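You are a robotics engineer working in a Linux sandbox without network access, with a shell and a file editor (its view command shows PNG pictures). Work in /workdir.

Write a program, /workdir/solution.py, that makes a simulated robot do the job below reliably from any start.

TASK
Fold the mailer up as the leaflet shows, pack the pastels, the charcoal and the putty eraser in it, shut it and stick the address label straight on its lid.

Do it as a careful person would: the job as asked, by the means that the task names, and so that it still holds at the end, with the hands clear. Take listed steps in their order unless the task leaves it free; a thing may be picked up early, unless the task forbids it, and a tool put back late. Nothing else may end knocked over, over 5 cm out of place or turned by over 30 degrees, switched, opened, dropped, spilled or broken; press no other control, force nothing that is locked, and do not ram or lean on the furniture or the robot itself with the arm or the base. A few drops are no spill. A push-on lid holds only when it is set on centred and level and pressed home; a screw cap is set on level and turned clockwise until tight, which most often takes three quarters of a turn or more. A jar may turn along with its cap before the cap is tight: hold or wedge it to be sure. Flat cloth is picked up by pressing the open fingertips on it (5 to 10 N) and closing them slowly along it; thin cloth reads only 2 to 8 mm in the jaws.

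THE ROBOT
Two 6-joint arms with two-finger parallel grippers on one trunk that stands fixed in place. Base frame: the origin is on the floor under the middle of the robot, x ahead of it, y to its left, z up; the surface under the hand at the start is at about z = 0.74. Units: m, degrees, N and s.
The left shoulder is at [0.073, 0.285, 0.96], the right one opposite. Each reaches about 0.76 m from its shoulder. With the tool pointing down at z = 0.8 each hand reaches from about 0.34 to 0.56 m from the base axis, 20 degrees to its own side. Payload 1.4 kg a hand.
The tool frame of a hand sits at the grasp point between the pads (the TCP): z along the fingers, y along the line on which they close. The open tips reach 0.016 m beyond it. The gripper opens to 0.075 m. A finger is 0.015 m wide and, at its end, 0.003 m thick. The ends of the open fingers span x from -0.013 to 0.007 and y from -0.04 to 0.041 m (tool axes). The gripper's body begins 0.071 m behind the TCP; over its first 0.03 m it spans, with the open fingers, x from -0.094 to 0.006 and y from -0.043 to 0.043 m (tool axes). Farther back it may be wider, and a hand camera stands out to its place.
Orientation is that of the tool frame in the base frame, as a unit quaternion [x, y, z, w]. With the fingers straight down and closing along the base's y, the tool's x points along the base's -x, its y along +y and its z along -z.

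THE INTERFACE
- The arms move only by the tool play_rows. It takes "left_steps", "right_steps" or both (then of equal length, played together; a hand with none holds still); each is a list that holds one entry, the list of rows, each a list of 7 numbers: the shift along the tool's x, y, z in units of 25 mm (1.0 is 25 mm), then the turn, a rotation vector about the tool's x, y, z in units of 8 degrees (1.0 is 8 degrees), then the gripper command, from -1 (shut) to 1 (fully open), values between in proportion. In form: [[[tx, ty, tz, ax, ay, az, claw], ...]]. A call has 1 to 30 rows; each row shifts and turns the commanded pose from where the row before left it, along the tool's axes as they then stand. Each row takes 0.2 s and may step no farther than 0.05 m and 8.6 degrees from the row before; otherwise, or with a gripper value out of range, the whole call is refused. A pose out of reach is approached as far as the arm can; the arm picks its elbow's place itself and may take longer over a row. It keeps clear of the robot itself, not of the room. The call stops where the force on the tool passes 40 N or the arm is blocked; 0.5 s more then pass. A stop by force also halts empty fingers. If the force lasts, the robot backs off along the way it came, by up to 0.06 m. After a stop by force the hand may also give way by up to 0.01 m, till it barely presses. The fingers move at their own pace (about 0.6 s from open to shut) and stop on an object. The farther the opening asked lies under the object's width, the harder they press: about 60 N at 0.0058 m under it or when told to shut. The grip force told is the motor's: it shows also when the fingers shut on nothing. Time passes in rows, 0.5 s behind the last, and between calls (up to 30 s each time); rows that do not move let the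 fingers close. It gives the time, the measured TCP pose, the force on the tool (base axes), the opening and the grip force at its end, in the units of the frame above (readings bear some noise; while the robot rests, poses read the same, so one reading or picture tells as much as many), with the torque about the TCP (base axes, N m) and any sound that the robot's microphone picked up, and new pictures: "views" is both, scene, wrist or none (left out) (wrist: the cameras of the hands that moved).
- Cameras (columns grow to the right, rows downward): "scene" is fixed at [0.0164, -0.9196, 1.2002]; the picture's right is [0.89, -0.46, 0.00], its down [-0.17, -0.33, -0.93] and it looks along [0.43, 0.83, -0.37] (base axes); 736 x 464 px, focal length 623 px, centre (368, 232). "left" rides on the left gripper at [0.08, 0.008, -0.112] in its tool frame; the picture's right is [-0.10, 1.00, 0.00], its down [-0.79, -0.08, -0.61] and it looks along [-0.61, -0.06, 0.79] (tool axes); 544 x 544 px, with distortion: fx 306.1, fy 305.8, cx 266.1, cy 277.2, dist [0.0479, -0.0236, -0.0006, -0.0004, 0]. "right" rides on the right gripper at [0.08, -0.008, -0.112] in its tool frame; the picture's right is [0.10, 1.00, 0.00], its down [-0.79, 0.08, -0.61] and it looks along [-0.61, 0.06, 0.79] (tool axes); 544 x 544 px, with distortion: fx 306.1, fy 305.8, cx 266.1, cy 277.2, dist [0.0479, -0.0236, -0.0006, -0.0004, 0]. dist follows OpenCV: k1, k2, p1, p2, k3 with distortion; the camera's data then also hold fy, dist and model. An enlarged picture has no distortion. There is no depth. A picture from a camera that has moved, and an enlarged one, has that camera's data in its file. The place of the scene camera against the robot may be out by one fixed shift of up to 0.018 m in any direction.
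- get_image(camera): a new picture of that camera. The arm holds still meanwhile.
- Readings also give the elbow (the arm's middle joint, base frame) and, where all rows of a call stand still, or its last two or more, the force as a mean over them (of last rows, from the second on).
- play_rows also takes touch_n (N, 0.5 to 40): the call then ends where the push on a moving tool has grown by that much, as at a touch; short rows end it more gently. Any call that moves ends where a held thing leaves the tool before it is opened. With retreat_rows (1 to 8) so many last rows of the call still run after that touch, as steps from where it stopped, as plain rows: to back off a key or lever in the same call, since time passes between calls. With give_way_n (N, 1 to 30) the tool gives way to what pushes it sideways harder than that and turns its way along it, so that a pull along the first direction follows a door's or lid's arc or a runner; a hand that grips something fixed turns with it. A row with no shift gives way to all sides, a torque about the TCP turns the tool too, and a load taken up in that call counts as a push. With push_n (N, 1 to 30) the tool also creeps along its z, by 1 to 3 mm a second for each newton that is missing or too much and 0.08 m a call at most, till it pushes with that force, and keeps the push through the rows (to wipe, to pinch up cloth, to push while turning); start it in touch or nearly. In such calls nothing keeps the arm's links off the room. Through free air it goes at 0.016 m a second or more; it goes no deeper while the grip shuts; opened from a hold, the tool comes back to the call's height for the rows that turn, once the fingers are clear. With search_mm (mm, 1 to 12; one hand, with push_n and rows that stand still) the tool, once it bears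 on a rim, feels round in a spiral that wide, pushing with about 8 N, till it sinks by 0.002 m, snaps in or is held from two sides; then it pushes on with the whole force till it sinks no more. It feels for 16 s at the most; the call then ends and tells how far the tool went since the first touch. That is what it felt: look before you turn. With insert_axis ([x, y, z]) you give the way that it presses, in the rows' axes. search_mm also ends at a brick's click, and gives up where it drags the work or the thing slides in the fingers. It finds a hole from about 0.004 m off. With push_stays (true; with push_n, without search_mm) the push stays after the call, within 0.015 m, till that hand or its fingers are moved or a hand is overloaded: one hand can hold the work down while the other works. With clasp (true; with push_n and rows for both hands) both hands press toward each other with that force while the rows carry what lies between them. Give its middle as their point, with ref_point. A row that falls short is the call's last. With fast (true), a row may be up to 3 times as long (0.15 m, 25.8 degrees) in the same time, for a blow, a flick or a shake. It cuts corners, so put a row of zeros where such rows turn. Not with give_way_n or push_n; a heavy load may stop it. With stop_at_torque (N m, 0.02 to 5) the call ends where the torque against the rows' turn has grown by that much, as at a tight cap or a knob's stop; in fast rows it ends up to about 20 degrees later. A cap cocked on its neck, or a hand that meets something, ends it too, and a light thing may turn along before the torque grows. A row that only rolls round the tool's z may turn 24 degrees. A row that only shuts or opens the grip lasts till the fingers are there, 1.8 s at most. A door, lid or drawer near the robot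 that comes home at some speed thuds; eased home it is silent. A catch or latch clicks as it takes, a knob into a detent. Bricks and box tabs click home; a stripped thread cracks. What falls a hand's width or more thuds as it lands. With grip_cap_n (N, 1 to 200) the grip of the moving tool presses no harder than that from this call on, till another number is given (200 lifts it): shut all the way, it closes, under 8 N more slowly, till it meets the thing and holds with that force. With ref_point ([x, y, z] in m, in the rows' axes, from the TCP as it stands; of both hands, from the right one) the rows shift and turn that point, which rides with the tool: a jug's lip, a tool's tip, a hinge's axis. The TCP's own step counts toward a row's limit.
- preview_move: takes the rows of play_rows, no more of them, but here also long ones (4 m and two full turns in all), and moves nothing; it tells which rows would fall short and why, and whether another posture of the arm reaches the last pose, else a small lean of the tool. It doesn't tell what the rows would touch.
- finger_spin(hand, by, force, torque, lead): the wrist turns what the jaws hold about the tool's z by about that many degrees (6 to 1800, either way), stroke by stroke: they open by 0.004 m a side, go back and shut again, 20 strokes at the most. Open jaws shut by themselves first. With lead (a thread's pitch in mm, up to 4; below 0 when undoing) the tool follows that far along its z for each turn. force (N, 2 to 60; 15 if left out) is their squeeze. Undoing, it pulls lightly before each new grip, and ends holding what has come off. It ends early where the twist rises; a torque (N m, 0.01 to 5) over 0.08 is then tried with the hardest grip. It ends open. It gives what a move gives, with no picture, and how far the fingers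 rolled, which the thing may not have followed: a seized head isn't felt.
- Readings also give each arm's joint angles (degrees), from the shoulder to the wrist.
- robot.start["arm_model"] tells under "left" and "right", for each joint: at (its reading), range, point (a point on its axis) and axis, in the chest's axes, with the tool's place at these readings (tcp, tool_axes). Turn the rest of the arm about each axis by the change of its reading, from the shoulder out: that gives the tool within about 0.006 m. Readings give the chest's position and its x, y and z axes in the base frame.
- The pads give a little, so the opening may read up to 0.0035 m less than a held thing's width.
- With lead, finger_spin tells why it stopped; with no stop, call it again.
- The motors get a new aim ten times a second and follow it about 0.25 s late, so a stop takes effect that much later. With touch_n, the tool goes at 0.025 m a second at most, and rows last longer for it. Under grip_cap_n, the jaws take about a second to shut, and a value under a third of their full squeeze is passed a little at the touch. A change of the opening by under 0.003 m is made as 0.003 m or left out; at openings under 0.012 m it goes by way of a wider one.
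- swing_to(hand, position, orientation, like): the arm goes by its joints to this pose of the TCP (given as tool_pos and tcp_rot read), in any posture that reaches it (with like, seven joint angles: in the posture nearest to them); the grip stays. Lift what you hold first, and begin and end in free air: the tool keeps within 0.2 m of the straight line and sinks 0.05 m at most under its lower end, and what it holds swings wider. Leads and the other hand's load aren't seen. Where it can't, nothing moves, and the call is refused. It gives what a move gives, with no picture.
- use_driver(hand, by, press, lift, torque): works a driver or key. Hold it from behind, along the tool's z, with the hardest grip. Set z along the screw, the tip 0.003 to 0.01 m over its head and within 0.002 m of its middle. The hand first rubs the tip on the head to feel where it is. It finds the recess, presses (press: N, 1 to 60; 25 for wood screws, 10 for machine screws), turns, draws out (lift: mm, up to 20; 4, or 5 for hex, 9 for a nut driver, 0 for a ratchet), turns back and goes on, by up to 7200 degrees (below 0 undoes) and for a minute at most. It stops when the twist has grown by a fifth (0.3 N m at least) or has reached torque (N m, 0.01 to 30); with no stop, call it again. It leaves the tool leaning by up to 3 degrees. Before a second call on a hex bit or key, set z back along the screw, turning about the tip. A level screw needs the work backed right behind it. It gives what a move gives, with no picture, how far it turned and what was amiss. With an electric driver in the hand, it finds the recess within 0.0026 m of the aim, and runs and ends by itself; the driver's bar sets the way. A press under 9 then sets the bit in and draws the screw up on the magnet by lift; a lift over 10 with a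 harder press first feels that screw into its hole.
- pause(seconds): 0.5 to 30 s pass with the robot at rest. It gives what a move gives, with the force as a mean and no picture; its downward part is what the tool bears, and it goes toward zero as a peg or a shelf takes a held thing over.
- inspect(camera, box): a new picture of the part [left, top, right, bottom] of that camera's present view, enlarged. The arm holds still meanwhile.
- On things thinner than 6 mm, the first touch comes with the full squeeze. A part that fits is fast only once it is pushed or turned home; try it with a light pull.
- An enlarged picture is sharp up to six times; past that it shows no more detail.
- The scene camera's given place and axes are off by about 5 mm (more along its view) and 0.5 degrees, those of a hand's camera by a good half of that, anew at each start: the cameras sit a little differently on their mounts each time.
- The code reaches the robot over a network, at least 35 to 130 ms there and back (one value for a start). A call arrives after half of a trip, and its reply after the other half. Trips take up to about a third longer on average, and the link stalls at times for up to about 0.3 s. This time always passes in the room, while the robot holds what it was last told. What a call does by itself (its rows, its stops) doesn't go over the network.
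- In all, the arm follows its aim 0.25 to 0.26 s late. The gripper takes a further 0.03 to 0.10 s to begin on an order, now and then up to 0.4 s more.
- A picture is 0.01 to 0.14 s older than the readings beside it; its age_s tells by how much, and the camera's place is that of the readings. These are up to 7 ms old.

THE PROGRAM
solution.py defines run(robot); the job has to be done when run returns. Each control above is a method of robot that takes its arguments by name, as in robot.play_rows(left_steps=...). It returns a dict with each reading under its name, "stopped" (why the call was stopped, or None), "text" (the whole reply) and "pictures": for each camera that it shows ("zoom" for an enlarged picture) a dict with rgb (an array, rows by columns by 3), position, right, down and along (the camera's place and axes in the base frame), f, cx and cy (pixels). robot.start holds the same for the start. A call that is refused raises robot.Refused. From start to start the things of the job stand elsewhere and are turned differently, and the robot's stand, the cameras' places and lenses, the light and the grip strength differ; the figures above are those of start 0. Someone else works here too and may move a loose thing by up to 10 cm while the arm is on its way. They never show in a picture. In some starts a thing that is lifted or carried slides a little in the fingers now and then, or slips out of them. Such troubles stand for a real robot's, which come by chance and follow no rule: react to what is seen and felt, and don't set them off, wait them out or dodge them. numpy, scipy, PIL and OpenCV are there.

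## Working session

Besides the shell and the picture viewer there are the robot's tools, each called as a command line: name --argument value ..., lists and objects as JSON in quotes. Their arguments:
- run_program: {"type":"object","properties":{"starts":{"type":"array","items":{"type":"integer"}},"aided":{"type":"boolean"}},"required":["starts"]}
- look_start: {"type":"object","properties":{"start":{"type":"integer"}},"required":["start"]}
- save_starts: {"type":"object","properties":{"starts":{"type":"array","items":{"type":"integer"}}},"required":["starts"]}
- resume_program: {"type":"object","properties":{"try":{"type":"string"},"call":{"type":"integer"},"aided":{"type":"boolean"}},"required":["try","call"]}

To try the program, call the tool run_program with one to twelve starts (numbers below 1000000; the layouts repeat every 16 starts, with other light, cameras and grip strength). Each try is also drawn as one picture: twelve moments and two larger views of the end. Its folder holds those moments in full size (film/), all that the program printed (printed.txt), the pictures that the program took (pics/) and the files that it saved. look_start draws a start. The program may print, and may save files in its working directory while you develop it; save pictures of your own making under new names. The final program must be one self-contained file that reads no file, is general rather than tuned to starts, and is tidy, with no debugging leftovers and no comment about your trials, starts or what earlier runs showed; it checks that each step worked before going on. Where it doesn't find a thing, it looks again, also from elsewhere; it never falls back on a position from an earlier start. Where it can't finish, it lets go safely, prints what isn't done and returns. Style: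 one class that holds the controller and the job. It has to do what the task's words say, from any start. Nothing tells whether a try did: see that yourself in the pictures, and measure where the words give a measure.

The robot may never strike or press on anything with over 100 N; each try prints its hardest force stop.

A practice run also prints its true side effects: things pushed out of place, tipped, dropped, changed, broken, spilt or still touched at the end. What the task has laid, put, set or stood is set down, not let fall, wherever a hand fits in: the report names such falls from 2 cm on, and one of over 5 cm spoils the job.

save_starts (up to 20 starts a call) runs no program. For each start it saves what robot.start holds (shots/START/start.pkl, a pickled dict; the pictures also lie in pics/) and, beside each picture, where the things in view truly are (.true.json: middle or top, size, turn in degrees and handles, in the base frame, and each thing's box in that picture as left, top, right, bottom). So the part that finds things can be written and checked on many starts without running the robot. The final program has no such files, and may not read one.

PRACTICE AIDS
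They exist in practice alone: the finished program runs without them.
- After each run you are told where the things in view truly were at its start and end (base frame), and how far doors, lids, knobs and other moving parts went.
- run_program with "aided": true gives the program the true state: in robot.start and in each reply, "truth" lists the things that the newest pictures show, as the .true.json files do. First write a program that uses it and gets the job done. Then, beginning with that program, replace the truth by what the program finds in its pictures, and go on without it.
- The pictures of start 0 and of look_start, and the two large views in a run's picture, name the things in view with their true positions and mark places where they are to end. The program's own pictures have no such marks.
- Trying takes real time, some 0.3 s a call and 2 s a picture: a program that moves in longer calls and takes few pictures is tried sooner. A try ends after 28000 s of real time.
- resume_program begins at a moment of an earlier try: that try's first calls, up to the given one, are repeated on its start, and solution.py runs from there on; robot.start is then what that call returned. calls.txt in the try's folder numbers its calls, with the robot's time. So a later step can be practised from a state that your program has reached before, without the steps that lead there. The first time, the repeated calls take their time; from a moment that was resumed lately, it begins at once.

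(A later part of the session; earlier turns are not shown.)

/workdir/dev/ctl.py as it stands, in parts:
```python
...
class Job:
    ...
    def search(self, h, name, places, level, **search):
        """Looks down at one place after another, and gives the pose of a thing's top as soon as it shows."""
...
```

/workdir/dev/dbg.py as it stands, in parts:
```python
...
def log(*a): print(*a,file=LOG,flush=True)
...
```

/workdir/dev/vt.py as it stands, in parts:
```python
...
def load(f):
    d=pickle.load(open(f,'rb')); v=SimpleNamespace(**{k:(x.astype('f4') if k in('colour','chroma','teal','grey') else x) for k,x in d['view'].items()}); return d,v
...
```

```bash
cd /workdir && for f in runs/137_start*/log.txt; do grep -B2 "TROUBLE an arm has given" $f | cut -c1-130 | tr '\n' '|'; echo; done | cut -c1-330; sed -n '/===== 5/,$p' runs/137_start191/log.txt | cut -c1-175 | head -120
```

```text
81 SEE l 0.95/128 mv 0.1,-0.1,-0.1 err 6,-12,-1 front=18|85 folded l p -28.6,-6.7,30.0 d -12,-13,-12 F 1,-0,9 g0 fearL=-53 fearR=-53 front=154|85 TROUBLE an arm has given up its press ['front_wall:1329', 'fold:1194', 'dwell:1208']|
   # 92 pause  head pan, tilt: [11.6, 67.0]|92 folded l p -28.3,-4.8,29.6 d -12,-11,-11 F -0,-1,9 g0 fearL=-58 fearR=-58 front=155|92 TROUBLE an arm has given up its press ['front_wall:1329', 'fold:1194', 'dwell:1208']|
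74 SEE l 0.92/126 mv 1.7,-0.1,-0.2 err 2,-5,0 front=17|78 folded l p -30.5,-6.1,29.1 d -11,-13,-11 F -1,-0,9 g0 M(0.373,0.081,0.741,-90.0,t0) fearL=-56 fearR=-56 front=154|78 TROUBLE an arm has given up its press ['front_wall:1329', 'fold:1194', 'dwell:1208']|
76 SEE r 0.89/123 mv -1.6,-0.9,0.1 err 6,-1,-1 front=17|80 folded r p 28.0,-3.2,30.6 d 16,-14,-14 F -1,-0,8 g0 M(0.372,-0.024,0.741,-88.0,t0) fearL=-54 fearR=-54 front=154|80 TROUBLE an arm has given up its press ['front_wall:1329', 'fold:1194', 'dwell:1208']|

81 SEE l 0.93/128 mv -0.5,0.9,-0.1 err 2,-13,-1 front=17|85 folded l p -27.2,-4.8,31.0 d -15,-14,-14 F -1,-2,9 g0 M(0.378,0.033,0.741,-90.0,t0) fearL=-53 fearR=-53 front=153|85 TROUBLE an arm has given up its press ['front_wall:1329', 'fold:1194', 'dwell:1208']|
78 SEE l 0.96/127 mv -0.3,0.5,-0.1 err 2,-4,0 front=18|82 folded l p -27.8,-3.5,31.9 d -15,-15,-16 F 1,-1,10 g0 fearL=-50 fearR=-50 front=152|82 TROUBLE an arm has given up its press ['front_wall:1329', 'fold:1194', 'dwell:1208']|
77 SEE l 0.91/127 mv -0.6,0.4,-0.2 err 8,1,-1 front=18|81 folded l p -26.3,-3.7,31.8 d -14,-14,-14 F -1,-1,10 g0 fearL=-48 fearR=-48 front=152|81 TROUBLE an arm has given up its press ['front_wall:1329', 'fold:1194', 'dwell:1208']|
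91 SEE l 0.96/128 mv -1.0,0.6,0.1 err 4,-8,-0 front=17|95 folded l p -27.7,-7.2,30.8 d -14,-13,-14 F -1,-1,11 g0 M(0.374,0.031,0.741,-90.0,t0) fearL=-53 fearR=-53 front=154|95 TROUBLE an arm has given up its press ['front_wall:1329', 'fold:1194', 'dwell:1208']|
65 SEE l 0.94/134 mv -0.1,-0.2,-0.1 err 1,2,-0 front=13|69 folded l p -28.3,-0.4,31.7 d -12,-14,-13 F 1,-0,9 g0 M(0.375,0.031,0.741,-92.0,t0) fearL=-48 fearR=-48 front=152|69 TROUBLE an arm has given up its press ['front_wall:1329', 'fold:1194', 'dwell:1208']|
72 SEE l 0.88/127 mv 2.0,-0.0,-0.3 err -2,-2,1 front=17|76 folded l p -29.2,-4.6,28.4 d -12,-13,-10 F 0,-2,9 g0 fearL=-58 fearR=-58 front=155|76 TROUBLE an arm has given up its press ['front_wall:1329', 'fold:1194', 'dwell:1208']|
125 SEE l 0.89/131 mv 1.0,1.7,0.1 err 3,-9,1 front=19|129 folded l p -25.2,-4.5,30.4 d -18,-15,-14 F 1,-0,8 g0 fearL=-59 fearR=-59 front=155|129 TROUBLE an arm has given up its press ['front_wall:1329', 'fold:1194', 'dwell:1208']|
===== 5 fold up the back wall call 194 t 467.9 22:18:59
198 SEE l 0.90/134 mv -0.7,0.6,0.1 err -0,-8,0 
201 touch l p -107.7,129.2,1.1 d -0,-0,-4 F 0,-2,2 g73 
202 down l p -107.7,128.3,-4.9 d 9,6,-16 F -0,-7,25 g73 
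204 pinned l p -107.4,57.2,-2.3 d 8,5,-18 F 2,-2,25 g69 M(0.373,0.03,0.741,-90.0,t0) 
205 lifted l p -107.1,54.0,-3.2 d 6,-5,-14 F 2,3,25 g68 back=7
206 pried l p -106.5,53.0,-3.4 d -4,-46,-26 F 0,1,25 g64 back=36 bearL=6
207 held l p -106.8,81.5,16.0 d -4,-43,-32 F 1,2,24 g64 
212 SEE l 0.80/241 mv 0.3,-1.1,0.4 err 1,-8,-0 back=10
215 behind l p -116.0,130.9,6.3 d -0,-0,-3 F -0,-2,2 g0 M(0.372,0.031,0.742,-89.0,t0) back=11 bearL=0 lid=-2
216 hooked 0 l p -111.2,52.5,61.0 d -24,-50,-61 F -1,3,18 g0 M(0.372,0.031,0.741,-89.0,t0) back=96 bearL=5
221 SEE r 0.87/233 mv -5.4,-5.0,0.4 err -4,-13,0 back=96 lid=-2 bearL=0(6)
224 pinched r p 75.6,49.5,128.7 d 0,-2,-3 F 1,-3,1 g2 M(0.37,0.032,0.744,-90.0,t1) bearL=7 lid=-1 outerL=2 wingR=-1
228 has it r p 77.6,28.5,118.4 d 16,-28,-20 F 3,0,11 g2 M(0.367,0.034,0.741,-91.0,t0) back=105 lid=-10
230 bent r p 80.1,-24.3,90.5 d 20,-26,-25 F 3,1,11 g2 M(0.357,0.03,0.741,-89.0,t0) back=145 bearR=-20 lid=-42 wingR=-0
231 propped r p 80.6,63.7,116.6 d 13,2,-15 F 0,-4,7 g2 M(0.357,0.031,0.742,-90.0,t0) back=94 bearR=-9 lid=-30 wingR=2
===== 6 roll in one side call 231 t 578.7 22:23:29
233 SEE l 0.75/297 mv 4.8,-9.9,-1.1 err 1,-8,0 back=93 lid=-29 bearR=0(-9)
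   # 236 play_rows  the right forearm leant on something, up to 4 N
236 slid home r p 76.5,82.1,121.5 d 2,-1,-1 F 1,-8,0 g2 M(0.369,0.032,0.743,-92.0,t1) back=83 lid=-23 wingR=0
237 rehomed r p 80.4,61.2,116.6 d 13,4,-15 F -1,7,8 g2 M(0.353,0.029,0.742,-92.0,t0) back=89 lid=-27
239 SEE l 0.81/273 mv 1.7,-20.3,-1.7 err 1,-8,0 back=90 lid=-27 bearR=0(-9) bearL=-8
242 SEE l 0.82/265 mv 1.1,-1.3,0.2 err 1,-9,0 back=87 lid=-24 bearR=0(-9) bearL=-8
244 behind l p -131.5,91.7,37.0 d 1,1,1 F -1,3,0 g0 M(0.354,0.028,0.742,-92.0,t0) back=87 bearL=-9 lid=-24 outerL=0
245 miss -5 l p -67.4,37.7,46.2 d -1,2,-1 F -1,-4,2 g0 M(0.352,0.027,0.742,-91.0,t0) back=88 bearL=150 lid=-25
246 bent l p -67.4,36.8,45.1 d -1,3,0 F -2,-5,2 g0 bearL=149
248 let go l p -136.1,20.4,87.5 d -1,-8,-0 F 1,-1,-2 g0 M(0.352,0.028,0.742,-91.0,t0) bearL=89
251 SEE l 0.84/283 mv -0.3,-1.9,0.5 err 3,-10,0 back=87 lid=-25 bearR=0(-9) bearL=89
254 pinched l p -44.7,-59.9,47.8 d -1,2,-0 F -3,-4,0 g3 M(0.347,0.027,0.742,-91.0,t0) back=83 front=92 lid=-21
259 SEE l 0.90/325 mv 1.3,-2.3,-0.1 err 3,-8,-0 back=83 lid=-25(-20) bearR=0(-9)
262 SEE l 0.88/345 mv -0.4,2.2,-0.7 err 4,-7,0 back=88 lid=-30(-26) bearR=0(-9)
267 SEE l 0.97/115 mv -3.9,-0.7,-0.1 err 0,-7,-0 lid=-30(-26) bearR=0(-9)
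271 touch l p -247.7,-7.5,-0.6 d 0,2,-2 F -0,-2,7 g74 M(0.348,0.028,0.742,-92.0,t0) back=88 lid=-26
272 down l p -250.6,-14.1,-3.9 d -21,-21,-5 F 4,-2,27 g74 
274 pinned l p -180.0,-13.1,-3.1 d -21,-23,-12 F 3,-2,26 g68 back=89 lid=-27
275 lifted l p -177.4,-13.2,-1.1 d -16,-24,-10 F -1,-2,24 g68 innerL=6
276 pried l p -173.8,-10.0,-0.3 d 24,-18,-20 F -3,2,25 g64 bearL=91 innerL=40
277 held l p -199.2,-3.9,22.4 d 21,-18,-24 F -3,3,26 g64 M(0.348,0.028,0.741,-92.0,t0) 
281 SEE l 0.95/168 mv -0.7,-0.3,-0.3 err -1,-9,-0 lid=-31(-27) bearR=0(-9) innerL=20
284 behind l p -214.9,-8.5,6.3 d 2,1,-1 F -2,-3,1 g72 M(0.348,0.028,0.742,-92.0,t0) bearL=89 innerL=19
286 raised l p -190.0,-8.4,89.8 d 2,0,0 F 1,0,2 g49 innerL=21 outerL=34 topL=1
288 inserted l p -154.6,-23.0,40.3 d 3,1,-1 F -2,-0,3 g36 
290 pinched l p -154.1,-23.7,37.9 d 3,4,-0 F -6,0,6 g2 M(0.349,0.025,0.741,-92.0,t0) back=90 innerL=4 lid=-29 outerL=31 topL=22
291 creased l p -141.3,-18.6,143.9 d 1,-3,1 F 0,-0,-1 g48 M(0.349,0.025,0.742,-92.0,t0) innerL=15 outerL=33 topL=43
293 forked l p -79.7,-7.5,19.5 d -4,0,-3 F -1,-2,2 g32 M(0.349,0.025,0.741,-92.0,t0) bearL=90 fearL=90 front=91 innerL=58 outerL=90 topL=98
295 squeezed l p -91.4,-7.0,13.8 d -4,-1,-2 F 2,-0,4 g9 innerL=110 topL=70
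297 slid l p -91.8,-9.6,12.0 d -13,-19,-9 F 0,-2,18 g9 innerL=103 topL=78
   # 298 play_rows  heard: click, click
298 slid l p -92.9,-12.0,8.2 d -16,-27,-10 F 3,1,17 g9 innerL=100 topL=80
303 pressed l p -95.5,-8.5,69.4 d 7,-19,-13 F -0,0,25 g0 M(0.348,0.026,0.741,-92.0,t0) innerL=92 topL=88
310 SEE l 0.85/316 mv 2.9,4.4,1.5 err 3,-4,0 lid=-21(-23)
===== 7 roll in the other side call 310 t 768.0 22:31:26
314 pinched l p -45.3,-59.5,49.5 d 0,-0,-2 F -2,-3,1 g3 M(0.348,0.027,0.742,-91.0,t0) lid=-23 topL=87
319 clamped l p -40.3,-63.2,47.4 d -23,-17,-10 F -2,2,14 g3 M(0.335,0.065,0.746,-96.0,t5) front=90
321 SEE r 0.69/239 mv 6.5,-10.8,-0.7 err 2,-20,1 front=86(90) lid=-19(-23) bearR=-5
323 behind r p 134.4,86.0,41.6 d -0,1,-2 F 1,-0,2 g0 M(0.335,0.066,0.746,-95.0,t4) bearR=-6 outerR=1
324 miss -9 r p 63.5,36.9,48.1 d 2,0,-3 F 2,-3,2 g0 bearR=26
325 bent r p 64.4,36.6,47.6 d 1,0,-3 F 3,-2,2 g0 M(0.335,0.066,0.745,-95.0,t4) 
327 let go r p 132.3,17.4,90.2 d 5,-6,-4 F -2,1,-1 g0 M(0.335,0.067,0.745,-95.0,t4) 
330 SEE r 0.63/258 mv -2.0,7.3,0.7 err -1,-13,2 front=86(90) lid=-17(-23) fearR=81(85) bearR=29
332 behind r p 140.0,58.9,41.4 d 1,2,-2 F 2,-1,3 g0 M(0.335,0.067,0.745,-94.0,t4) 
333 miss -2 r p 67.3,31.9,47.0 d 2,1,-2 F 3,-2,2 g0 M(0.338,0.071,0.744,-92.0,t2) bearR=27 front=89 wingR=9
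334 bent r p 68.6,31.5,46.3 d 2,1,-1 F 3,-3,2 g0 
336 let go r p 134.6,14.9,87.6 d 2,-4,-2 F -2,2,-2 g0 
339 SEE r 0.51/249 mv -3.3,2.6,0.1 err -5,-11,1 lid=-15(-18) fearR=80(85) bearR=27 wingR=0(9)
339 TROUBLE an ear isn't folded in ['side:1552', 'back_ear:1458', 'fold_ear:1344', 'require:708']
342 SEE r 0.62/232 mv -1.6,0.7,-2.1 err -7,-11,-1 fearR=80(85) outerR=6 innerR=-5 wingR=0(9)
344 SEE r 0.64/226 mv -1.3,1.0,-0.4 err -8,-10,-2 fearR=79(85) bearR=23 wingR=0(9)
346 behind r p 139.5,63.2,40.9 d 1,3,-1 F 1,-0,4 g0 
347 miss -3 r p 68.6,33.5,42.7 d -3,3,2 F 6,-3,2 g0 bearR=145 wingR=126
348 bent r p 68.4,33.6,42.7 d -2,3,2 F 5,-3,2 g0 M(0.338,0.072,0.744,-92.0,t2) wingR=125
350 let go r p 132.3,17.6,89.7 d 5,-7,-4 F -2,1,-2 g0 M(0.338,0.072,0.743,-92.0,t2) bearR=86 front=88 wingR=74
353 SEE r 0.67/279 mv 3.1,-0.7,0.6 err -5,-10,-1 fearR=81(85) bearR=85 wingR=0(74)
356 clamped l p -45.6,-66.0,46.1 d -18,-15,-10 F -3,2,21 g3 M(0.373,0.07,0.745,-90.0,t4) front=91 lid=-21
360 SEE r 0.87/140 mv -1.8,-4.5,-0.2 err -2,-11,-0 front=86(90) fearR=74(85)
365 touch r p 247.2,-8.9,-1.3 d -2,2,-2 F 1,1,5 g74 M(0.373,0.07,0.742,-90.0,t0) front=87 outerR=-0
366 down r p 251.3,-14.9,-5.9 d 29,-17,-4 F 1,-1,25 g74 
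368 pinned r p 181.9,-16.0,-6.8 d 28,-17,-12 F 2,-2,26 g68 innerR=1
369 lifted r p 180.8,-15.1,-4.3 d 20,-17,-10 F 1,-1,26 g67 innerR=8
   # 370 play_rows stopped in row 14 (right hand): the arm was blocked; the commanded pose is now the measured one the right forearm leant on something, up to 39 N | hardest p
370 TROUBLE stopped in row 14 (right hand): the arm was blocked; the commanded pose is now the measured one ['side:1565', 'side_wall:1523', 'raise_side:1474', 'pry:1116', 'tur
   # 371 play_rows  the right forearm leant on something, up to 18 N | hardest press of base, trunk or arm so far: 34 N
   # 372 play_rows  the right forearm leant on something, up to 4 N | hardest press of base, trunk or arm so far: 34 N
   # 373 play_rows  hardest press of base, trunk or arm so far: 34 N
   # 374 play_rows  hardest press of base, trunk or arm so far: 34 N
   # 375 swing_to  hardest press of base, trunk or arm so far: 34 N
   # 376 play_rows  hardest press of base, trunk or arm so far: 34 N
377 SEE r 0.71/274 mv -1.6,0.5,0.9 err -1,-9,-0 fearR=79(85) outerR=1 innerR=11 wingR=0(79)
   # 378 play_rows  hardest press of base, trunk or arm so far: 34 N
   # 379 play_rows  hardest press of base, trunk or arm so far: 34 N
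   # 380 play_rows  hardest press of base, trunk or arm so far: 34 N
380 clamped l p -47.6,-64.5,45.1 d -15,-16,-8 F -1,-0,22 g3 M(0.336,0.071,0.745,-95.0,t3) back=88 front=89 lid=-3 wingR=79
   # 381 play_rows  hardest press of base, trunk or arm so far: 34 N
382 SEE r 0.74/259 mv -2.6,-3.3,-0.7 err -1,-13,0 fearR=79(85) wingR=0(79)
   # 383 play_rows  hardest press of base, trunk or arm so far: 34 N
   # 384 play_rows  hardest press of base, trunk or arm so far: 34 N
   # 385 play_rows  hardest press of base, trunk or arm so far: 34 N
385 clamped l p -45.8,-67.6,44.3 d -17,-13,-8 F -0,0,21 g3 M(0.373,0.069,0.746,-90.0,t4) front=91
   # 386 play_rows  hardest press of base, trunk or arm so far: 34 N
   # 387 play_rows  hardest press of base, trunk or arm so far: 34 N
388 SEE r 0.85/184 mv 2.1,-9.2,-0.3 err 1,-16,-0 front=86(91) innerR=13 wingR=0(79)
   # 389 play_rows  hardest press of base, trunk or arm so far: 34 N
   # 390 play_rows  hardest press of base, trunk or arm so far: 34 N
   # 391 play_rows  hardest press of base, trunk or arm so far: 34 N
391 behind r p 214.3,-8.4,7.0 d -3,1,-1 F 2,-2,2 g72 M(0.373,0.069,0.745,-90.0,t4) innerR=13
   # 392 play_rows  hardest press of base, trunk or arm so far: 34 N
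   # 393 play_rows  hardest press of base, trunk or arm so far: 34 N
393 raised r p 191.2,-9.1,87.5 d -3,1,3 F 0,2,1 g49 M(0.373,0.069,0.742,-90.0,t0) front=87 innerR=16 outerR=35 topR=1
   # 394 play_rows  hardest press of base, trunk or arm so far: 34 N
   # 395 play_rows  hardest press of base, trunk or arm so far: 34 N
395 inserted r p 152.8,-23.6,40.8 d -1,2,-2 F 0,-1,2 g36 
   # 396 play_rows  hardest press of base, trunk or arm so far: 34 N
   # 397 play_rows  hardest press of base, trunk or arm so far: 34 N
397 pinched r p 153.1,-23.8,38.8 d -2,3,-2 F 4,-2,5 g2 innerR=0 outerR=34 topR=22
   # 398 play_rows stopped in row 12 (right hand): the arm was blocked; the commanded pose is now the measured one the right forearm leant on something, up to 17 N | hardest p
398 TROUBLE stopped in row 12 (right hand): the arm was blocked; the commanded pose is now the measured one ['side:1565', 'side_wall:1524', 'crease_side:1496', 'trace:1467', '
   # 399 play_rows  hardest press of base, trunk or arm so far: 34 N
   # 400 play_rows  hardest press of base, trunk or arm so far: 34 N
   # 401 play_rows  hardest press of base, trunk or arm so far: 34 N
   # 402 play_rows  hardest press of base, trunk or arm so far: 34 N
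```

```bash
cd /workdir && grep -l "head pan" runs/1[0-3]*/log.txt | tr '\n' ' '; echo; grep -H "leant" runs/1[0-3]*/log.txt | sed -E 's/runs\///; s/\/log.txt//; s/play_rows//' | cut -c1-150 | grep -v 137_start191 | head; python3 - <<'EOF'
import pickle,glob,numpy as np,re
for n in (79,85):
    d=pickle.load(open(f'/workdir/runs/137_start180/ck_c{n}.pkl','rb'))[1]; r=d['reply']
    print(n,{k:v for k,v in r.items() if 'right' in k and ('force' in k or 'pos' in k)})
for r in (117,123,137):
  out=[]
  for f in sorted(glob.glob(f'/workdir/runs/{r}_start*/log.txt')):
    t=open(f).read()
    if '===== 7' not in t: continue
    a,b=t.split('===== 7')[:2]
    fr=re.findall(r'front=(\d+)',''.join(l for l in a.split('\n') if 'SEE' not in l and l).replace('front','\nfront').replace('front=','front=') if 0 else '\n'.join(l for l in a.split('\n') if 'SEE' not in l))[-1]
    c=re.search(r'clamped.*',b)[0]
    out.append(f"{f.split('/')[3][9:]}:{fr}>{(re.findall(r'front=(\d+)',c) or [fr])[0]}/t{(re.findall(r',t(\d+)',c) or ['?'])[0]}")
  print(r,' '.join(out))
EOF
grep -v "hardest press of base, trunk or arm so far: 34 N$" runs/137_start191/log.txt | sed -n '/^398 TROUBLE/,$p' | cut -c1-190 | head -48
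```

```text
runs/137_start181/log.txt 
100_start10:   # 182   the right forearm leant on something, up to 6 N
100_start10:   # 183   the right forearm leant on something, up to 8 N
100_start10:   # 261   the right forearm leant on something, up to 7 N
100_start12:   # 194   the right forearm leant on something, up to 5 N
110_start117:   # 239   the right forearm leant on something, up to 8 N
117_start144:   # 198   the right forearm leant on something, up to 7 N
123_start159:   # 217   the right forearm leant on something, up to 6 N
137_start181:   # 256   the right forearm leant on something, up to 5 N | head pan, tilt: [11.6, 67.0]
79 {'right_tool_pos': [0.3888, 0.0296, 0.7611], 'right_wrist_force': [-2.0, -2.0, 26.8], 'right_finger_force': 40.3}
85 {'right_tool_pos': [0.3887, 0.03, 0.7613], 'right_wrist_force': [-0.9, -2.5, 25.6], 'right_mean force': [-2.17, -2.18, 26.64], 'right_finger_force': 40.2}
117 144:91>90/t4 146:87>91/t3 147:90>90/t4 148:91>91/t3 149:87>87/t2 150:87>87/t3 151:87>87/t3 152:91>91/t3 153:88>90/t3 154:87>87/t2 155:88>89/t2
123 156:87>87/t3 157:90>90/t3 158:88>89/t3 159:84>84/t3 160:91>91/t3 161:91>90/t4 162:91>91/t4 163:91>91/t4 164:87>87/t3 165:89>89/t3 166:87>87/t3 167:88>89/t2
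137 180:90>90/t4 181:87>87/t4 182:89>89/t3 183:87>87/t3 184:89>89/t3 185:91>90/t3 186:86>86/t4 187:88>88/t3 188:89>89/t3 189:90>90/t4 190:91>91/t4 191:91>90/t5
398 TROUBLE stopped in row 12 (right hand): the arm was blocked; the commanded pose is now the measured one ['side:1565', 'side_wall:1524', 'crease_side:1496', 'trace:1467', 'turning:2119', 
409 SEE r 0.62/323 mv -5.3,2.0,0.3 err -1,-9,-1 outerR=36(33) topR=0(50) innerR=61(11) wingR=0(79)
413 pinched l p -44.0,-61.1,48.4 d -1,1,-1 F -3,-4,4 g3 M(0.372,0.07,0.741,-89.0,t0) front=89 lid=-2
417 clamped l p -46.8,-62.1,45.9 d -16,-18,-8 F 0,0,20 g3 M(0.339,0.07,0.745,-94.0,t4) 
419 SEE r 0.56/280 mv -1.7,-6.3,1.5 err -1,-19,1 front=86(89) innerR=61(11) wingR=0(79)
422 clamped l p -44.7,-67.8,46.1 d -19,-13,-10 F -4,0,22 g3 M(0.371,0.069,0.745,-90.0,t3) front=91 innerR=11
425 forked r p 83.9,-6.7,18.6 d -0,-1,-2 F -0,-1,2 g33 M(0.371,0.069,0.742,-90.0,t0) bearR=90 fearR=90 front=88 innerR=57 outerR=90 topR=99
427 squeezed r p 95.3,-7.3,13.4 d 1,-1,-1 F 1,-2,3 g8 M(0.371,0.07,0.741,-89.0,t0) innerR=109 topR=71
429 slid r p 95.8,-9.2,10.5 d 12,-15,-11 F 3,-4,18 g9 innerR=100 topR=80
437 pressed r p 97.4,-5.0,67.6 d -6,-16,-16 F 0,-1,24 g0 M(0.381,0.069,0.742,-84.0,t0) back=89 front=89 innerR=90 lid=0 outerR=90 topR=90 wingR=94
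441 SEE r 0.74/380 mv 1.3,5.6,5.6 err -3,-9,0 lid=25(0) topR=86(90) innerR=93(90) wingR=0(94)
===== 8 set the mailer ready call 441 t 1113.3 22:47:07
445 pinched l p -45.3,-60.4,48.4 d 0,1,-1 F -1,1,2 g3 
447 clamped l p -46.0,-62.2,45.9 d -20,-13,-12 F 0,-1,21 g3 M(0.398,-0.005,0.742,-90.0,t0) 
452 SEE r 0.67/294 mv 2.6,0.7,0.1 err -1,-7,0 lid=25(-0) topR=86(90) innerR=93(90) wingR=0(94)
===== 9 pack the charcoal call 452 t 1141.4 22:47:44
454 SIGHT charcoal 0.78 309,-342,91 true 309,-342,756,-90,0
457 SIGHT pastels 0.94 374,-339,-84 true 384,-338,757,-84,0
459 SIGHT putty eraser 0.95 237,-357,-78 true 245,-356,756,-79,0
462 SIGHT charcoal 0.79 312,-343,91 true 309,-342,756,-90,0
469 gripped r p 331.0,-76.1,7.8 d 2,-1,0 F 0,-0,-0 g32 M(0.398,-0.004,0.741,-90.0,t0) topR=90
473 over r p 8.4,3.6,104.7 d 1,-1,-0 F 5,-6,1 g32 M(0.413,0.095,0.741,-84.0,t0) wingR=114
478 set r p 10.5,3.9,1.3 d 0,2,-1 F 3,-4,3 g32 M(0.44,0.157,0.741,-90.0,t0) wingR=95
482 SEE r 0.61/195 mv -159.6,39.0,0.3 err -0,-10,0 lid=18 wingR=0(95)
482 TROUBLE the right hand can't reach [0.43  0.144 0.907]: [ 51.  65.  27.  83.  86. -20.] ['pack:1857', 'glide:864', 'posture:790']
485 SEE r 0.61/271 mv -2.0,4.1,-0.1 err -2,-6,0 lid=10(2) topR=86(89) wingR=0(95)
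487 SIGHT charcoal 0.51 500,-605,158 true 402,-6,748,90,0
489 SIGHT charcoal 0.52 298,-538,0 true 402,-6,748,90,0
491 SIGHT charcoal 0.53 403,-480,96 true 402,-6,748,90,0
493 SIGHT charcoal 0.54 296,-545,0 true 402,-6,748,90,0
495 SIGHT charcoal 0.48 413,-605,-90 true 402,-6,748,90,0
497 SIGHT charcoal 0.50 467,-298,174 true 402,-6,748,90,0
499 SIGHT charcoal 0.88 391,-18,90 true 402,-6,748,90,0
502 SIGHT pastels 0.98 375,-337,-84 true 384,-338,757,-84,0
504 SIGHT putty eraser 0.33 320,-340,-178 true 245,-356,756,-79,0
507 SIGHT charcoal 0.79 396,-19,90 true 402,-6,748,90,0
514 gripped r p 186.0,-36.7,4.7 d 1,-0,-1 F 4,-5,0 g32 
516 TROUBLE the right hand can't reach [0.436 0.063 0.86 ] ['pack:1855', 'put_in:1839', 'move:817', 'plan:852', 'require:708']
523 SEE r 0.61/260 mv -1.2,0.4,-0.5 err -1,-6,-0 lid=2 topR=86(89) wingR=0(95)
525 SIGHT charcoal 0.53 456,-585,157 true 402,-9,748,92,0
527 SIGHT charcoal 0.52 234,-538,0 true 402,-9,748,92,0
529 SIGHT charcoal 0.53 402,-480,96 true 402,-9,748,92,0
531 SIGHT charcoal 0.54 296,-545,0 true 402,-9,748,92,0
533 SIGHT charcoal 0.50 340,-492,96 true 402,-9,748,92,0
535 SIGHT charcoal 0.83 388,-25,92 true 402,-9,748,92,0
538 SIGHT pastels 0.98 377,-338,-84 true 384,-338,757,-84,0
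540 SIGHT putty eraser 0.35 311,-342,-176 true 245,-356,756,-79,0
543 SIGHT charcoal 0.80 396,-19,92 true 402,-9,748,92,0
```

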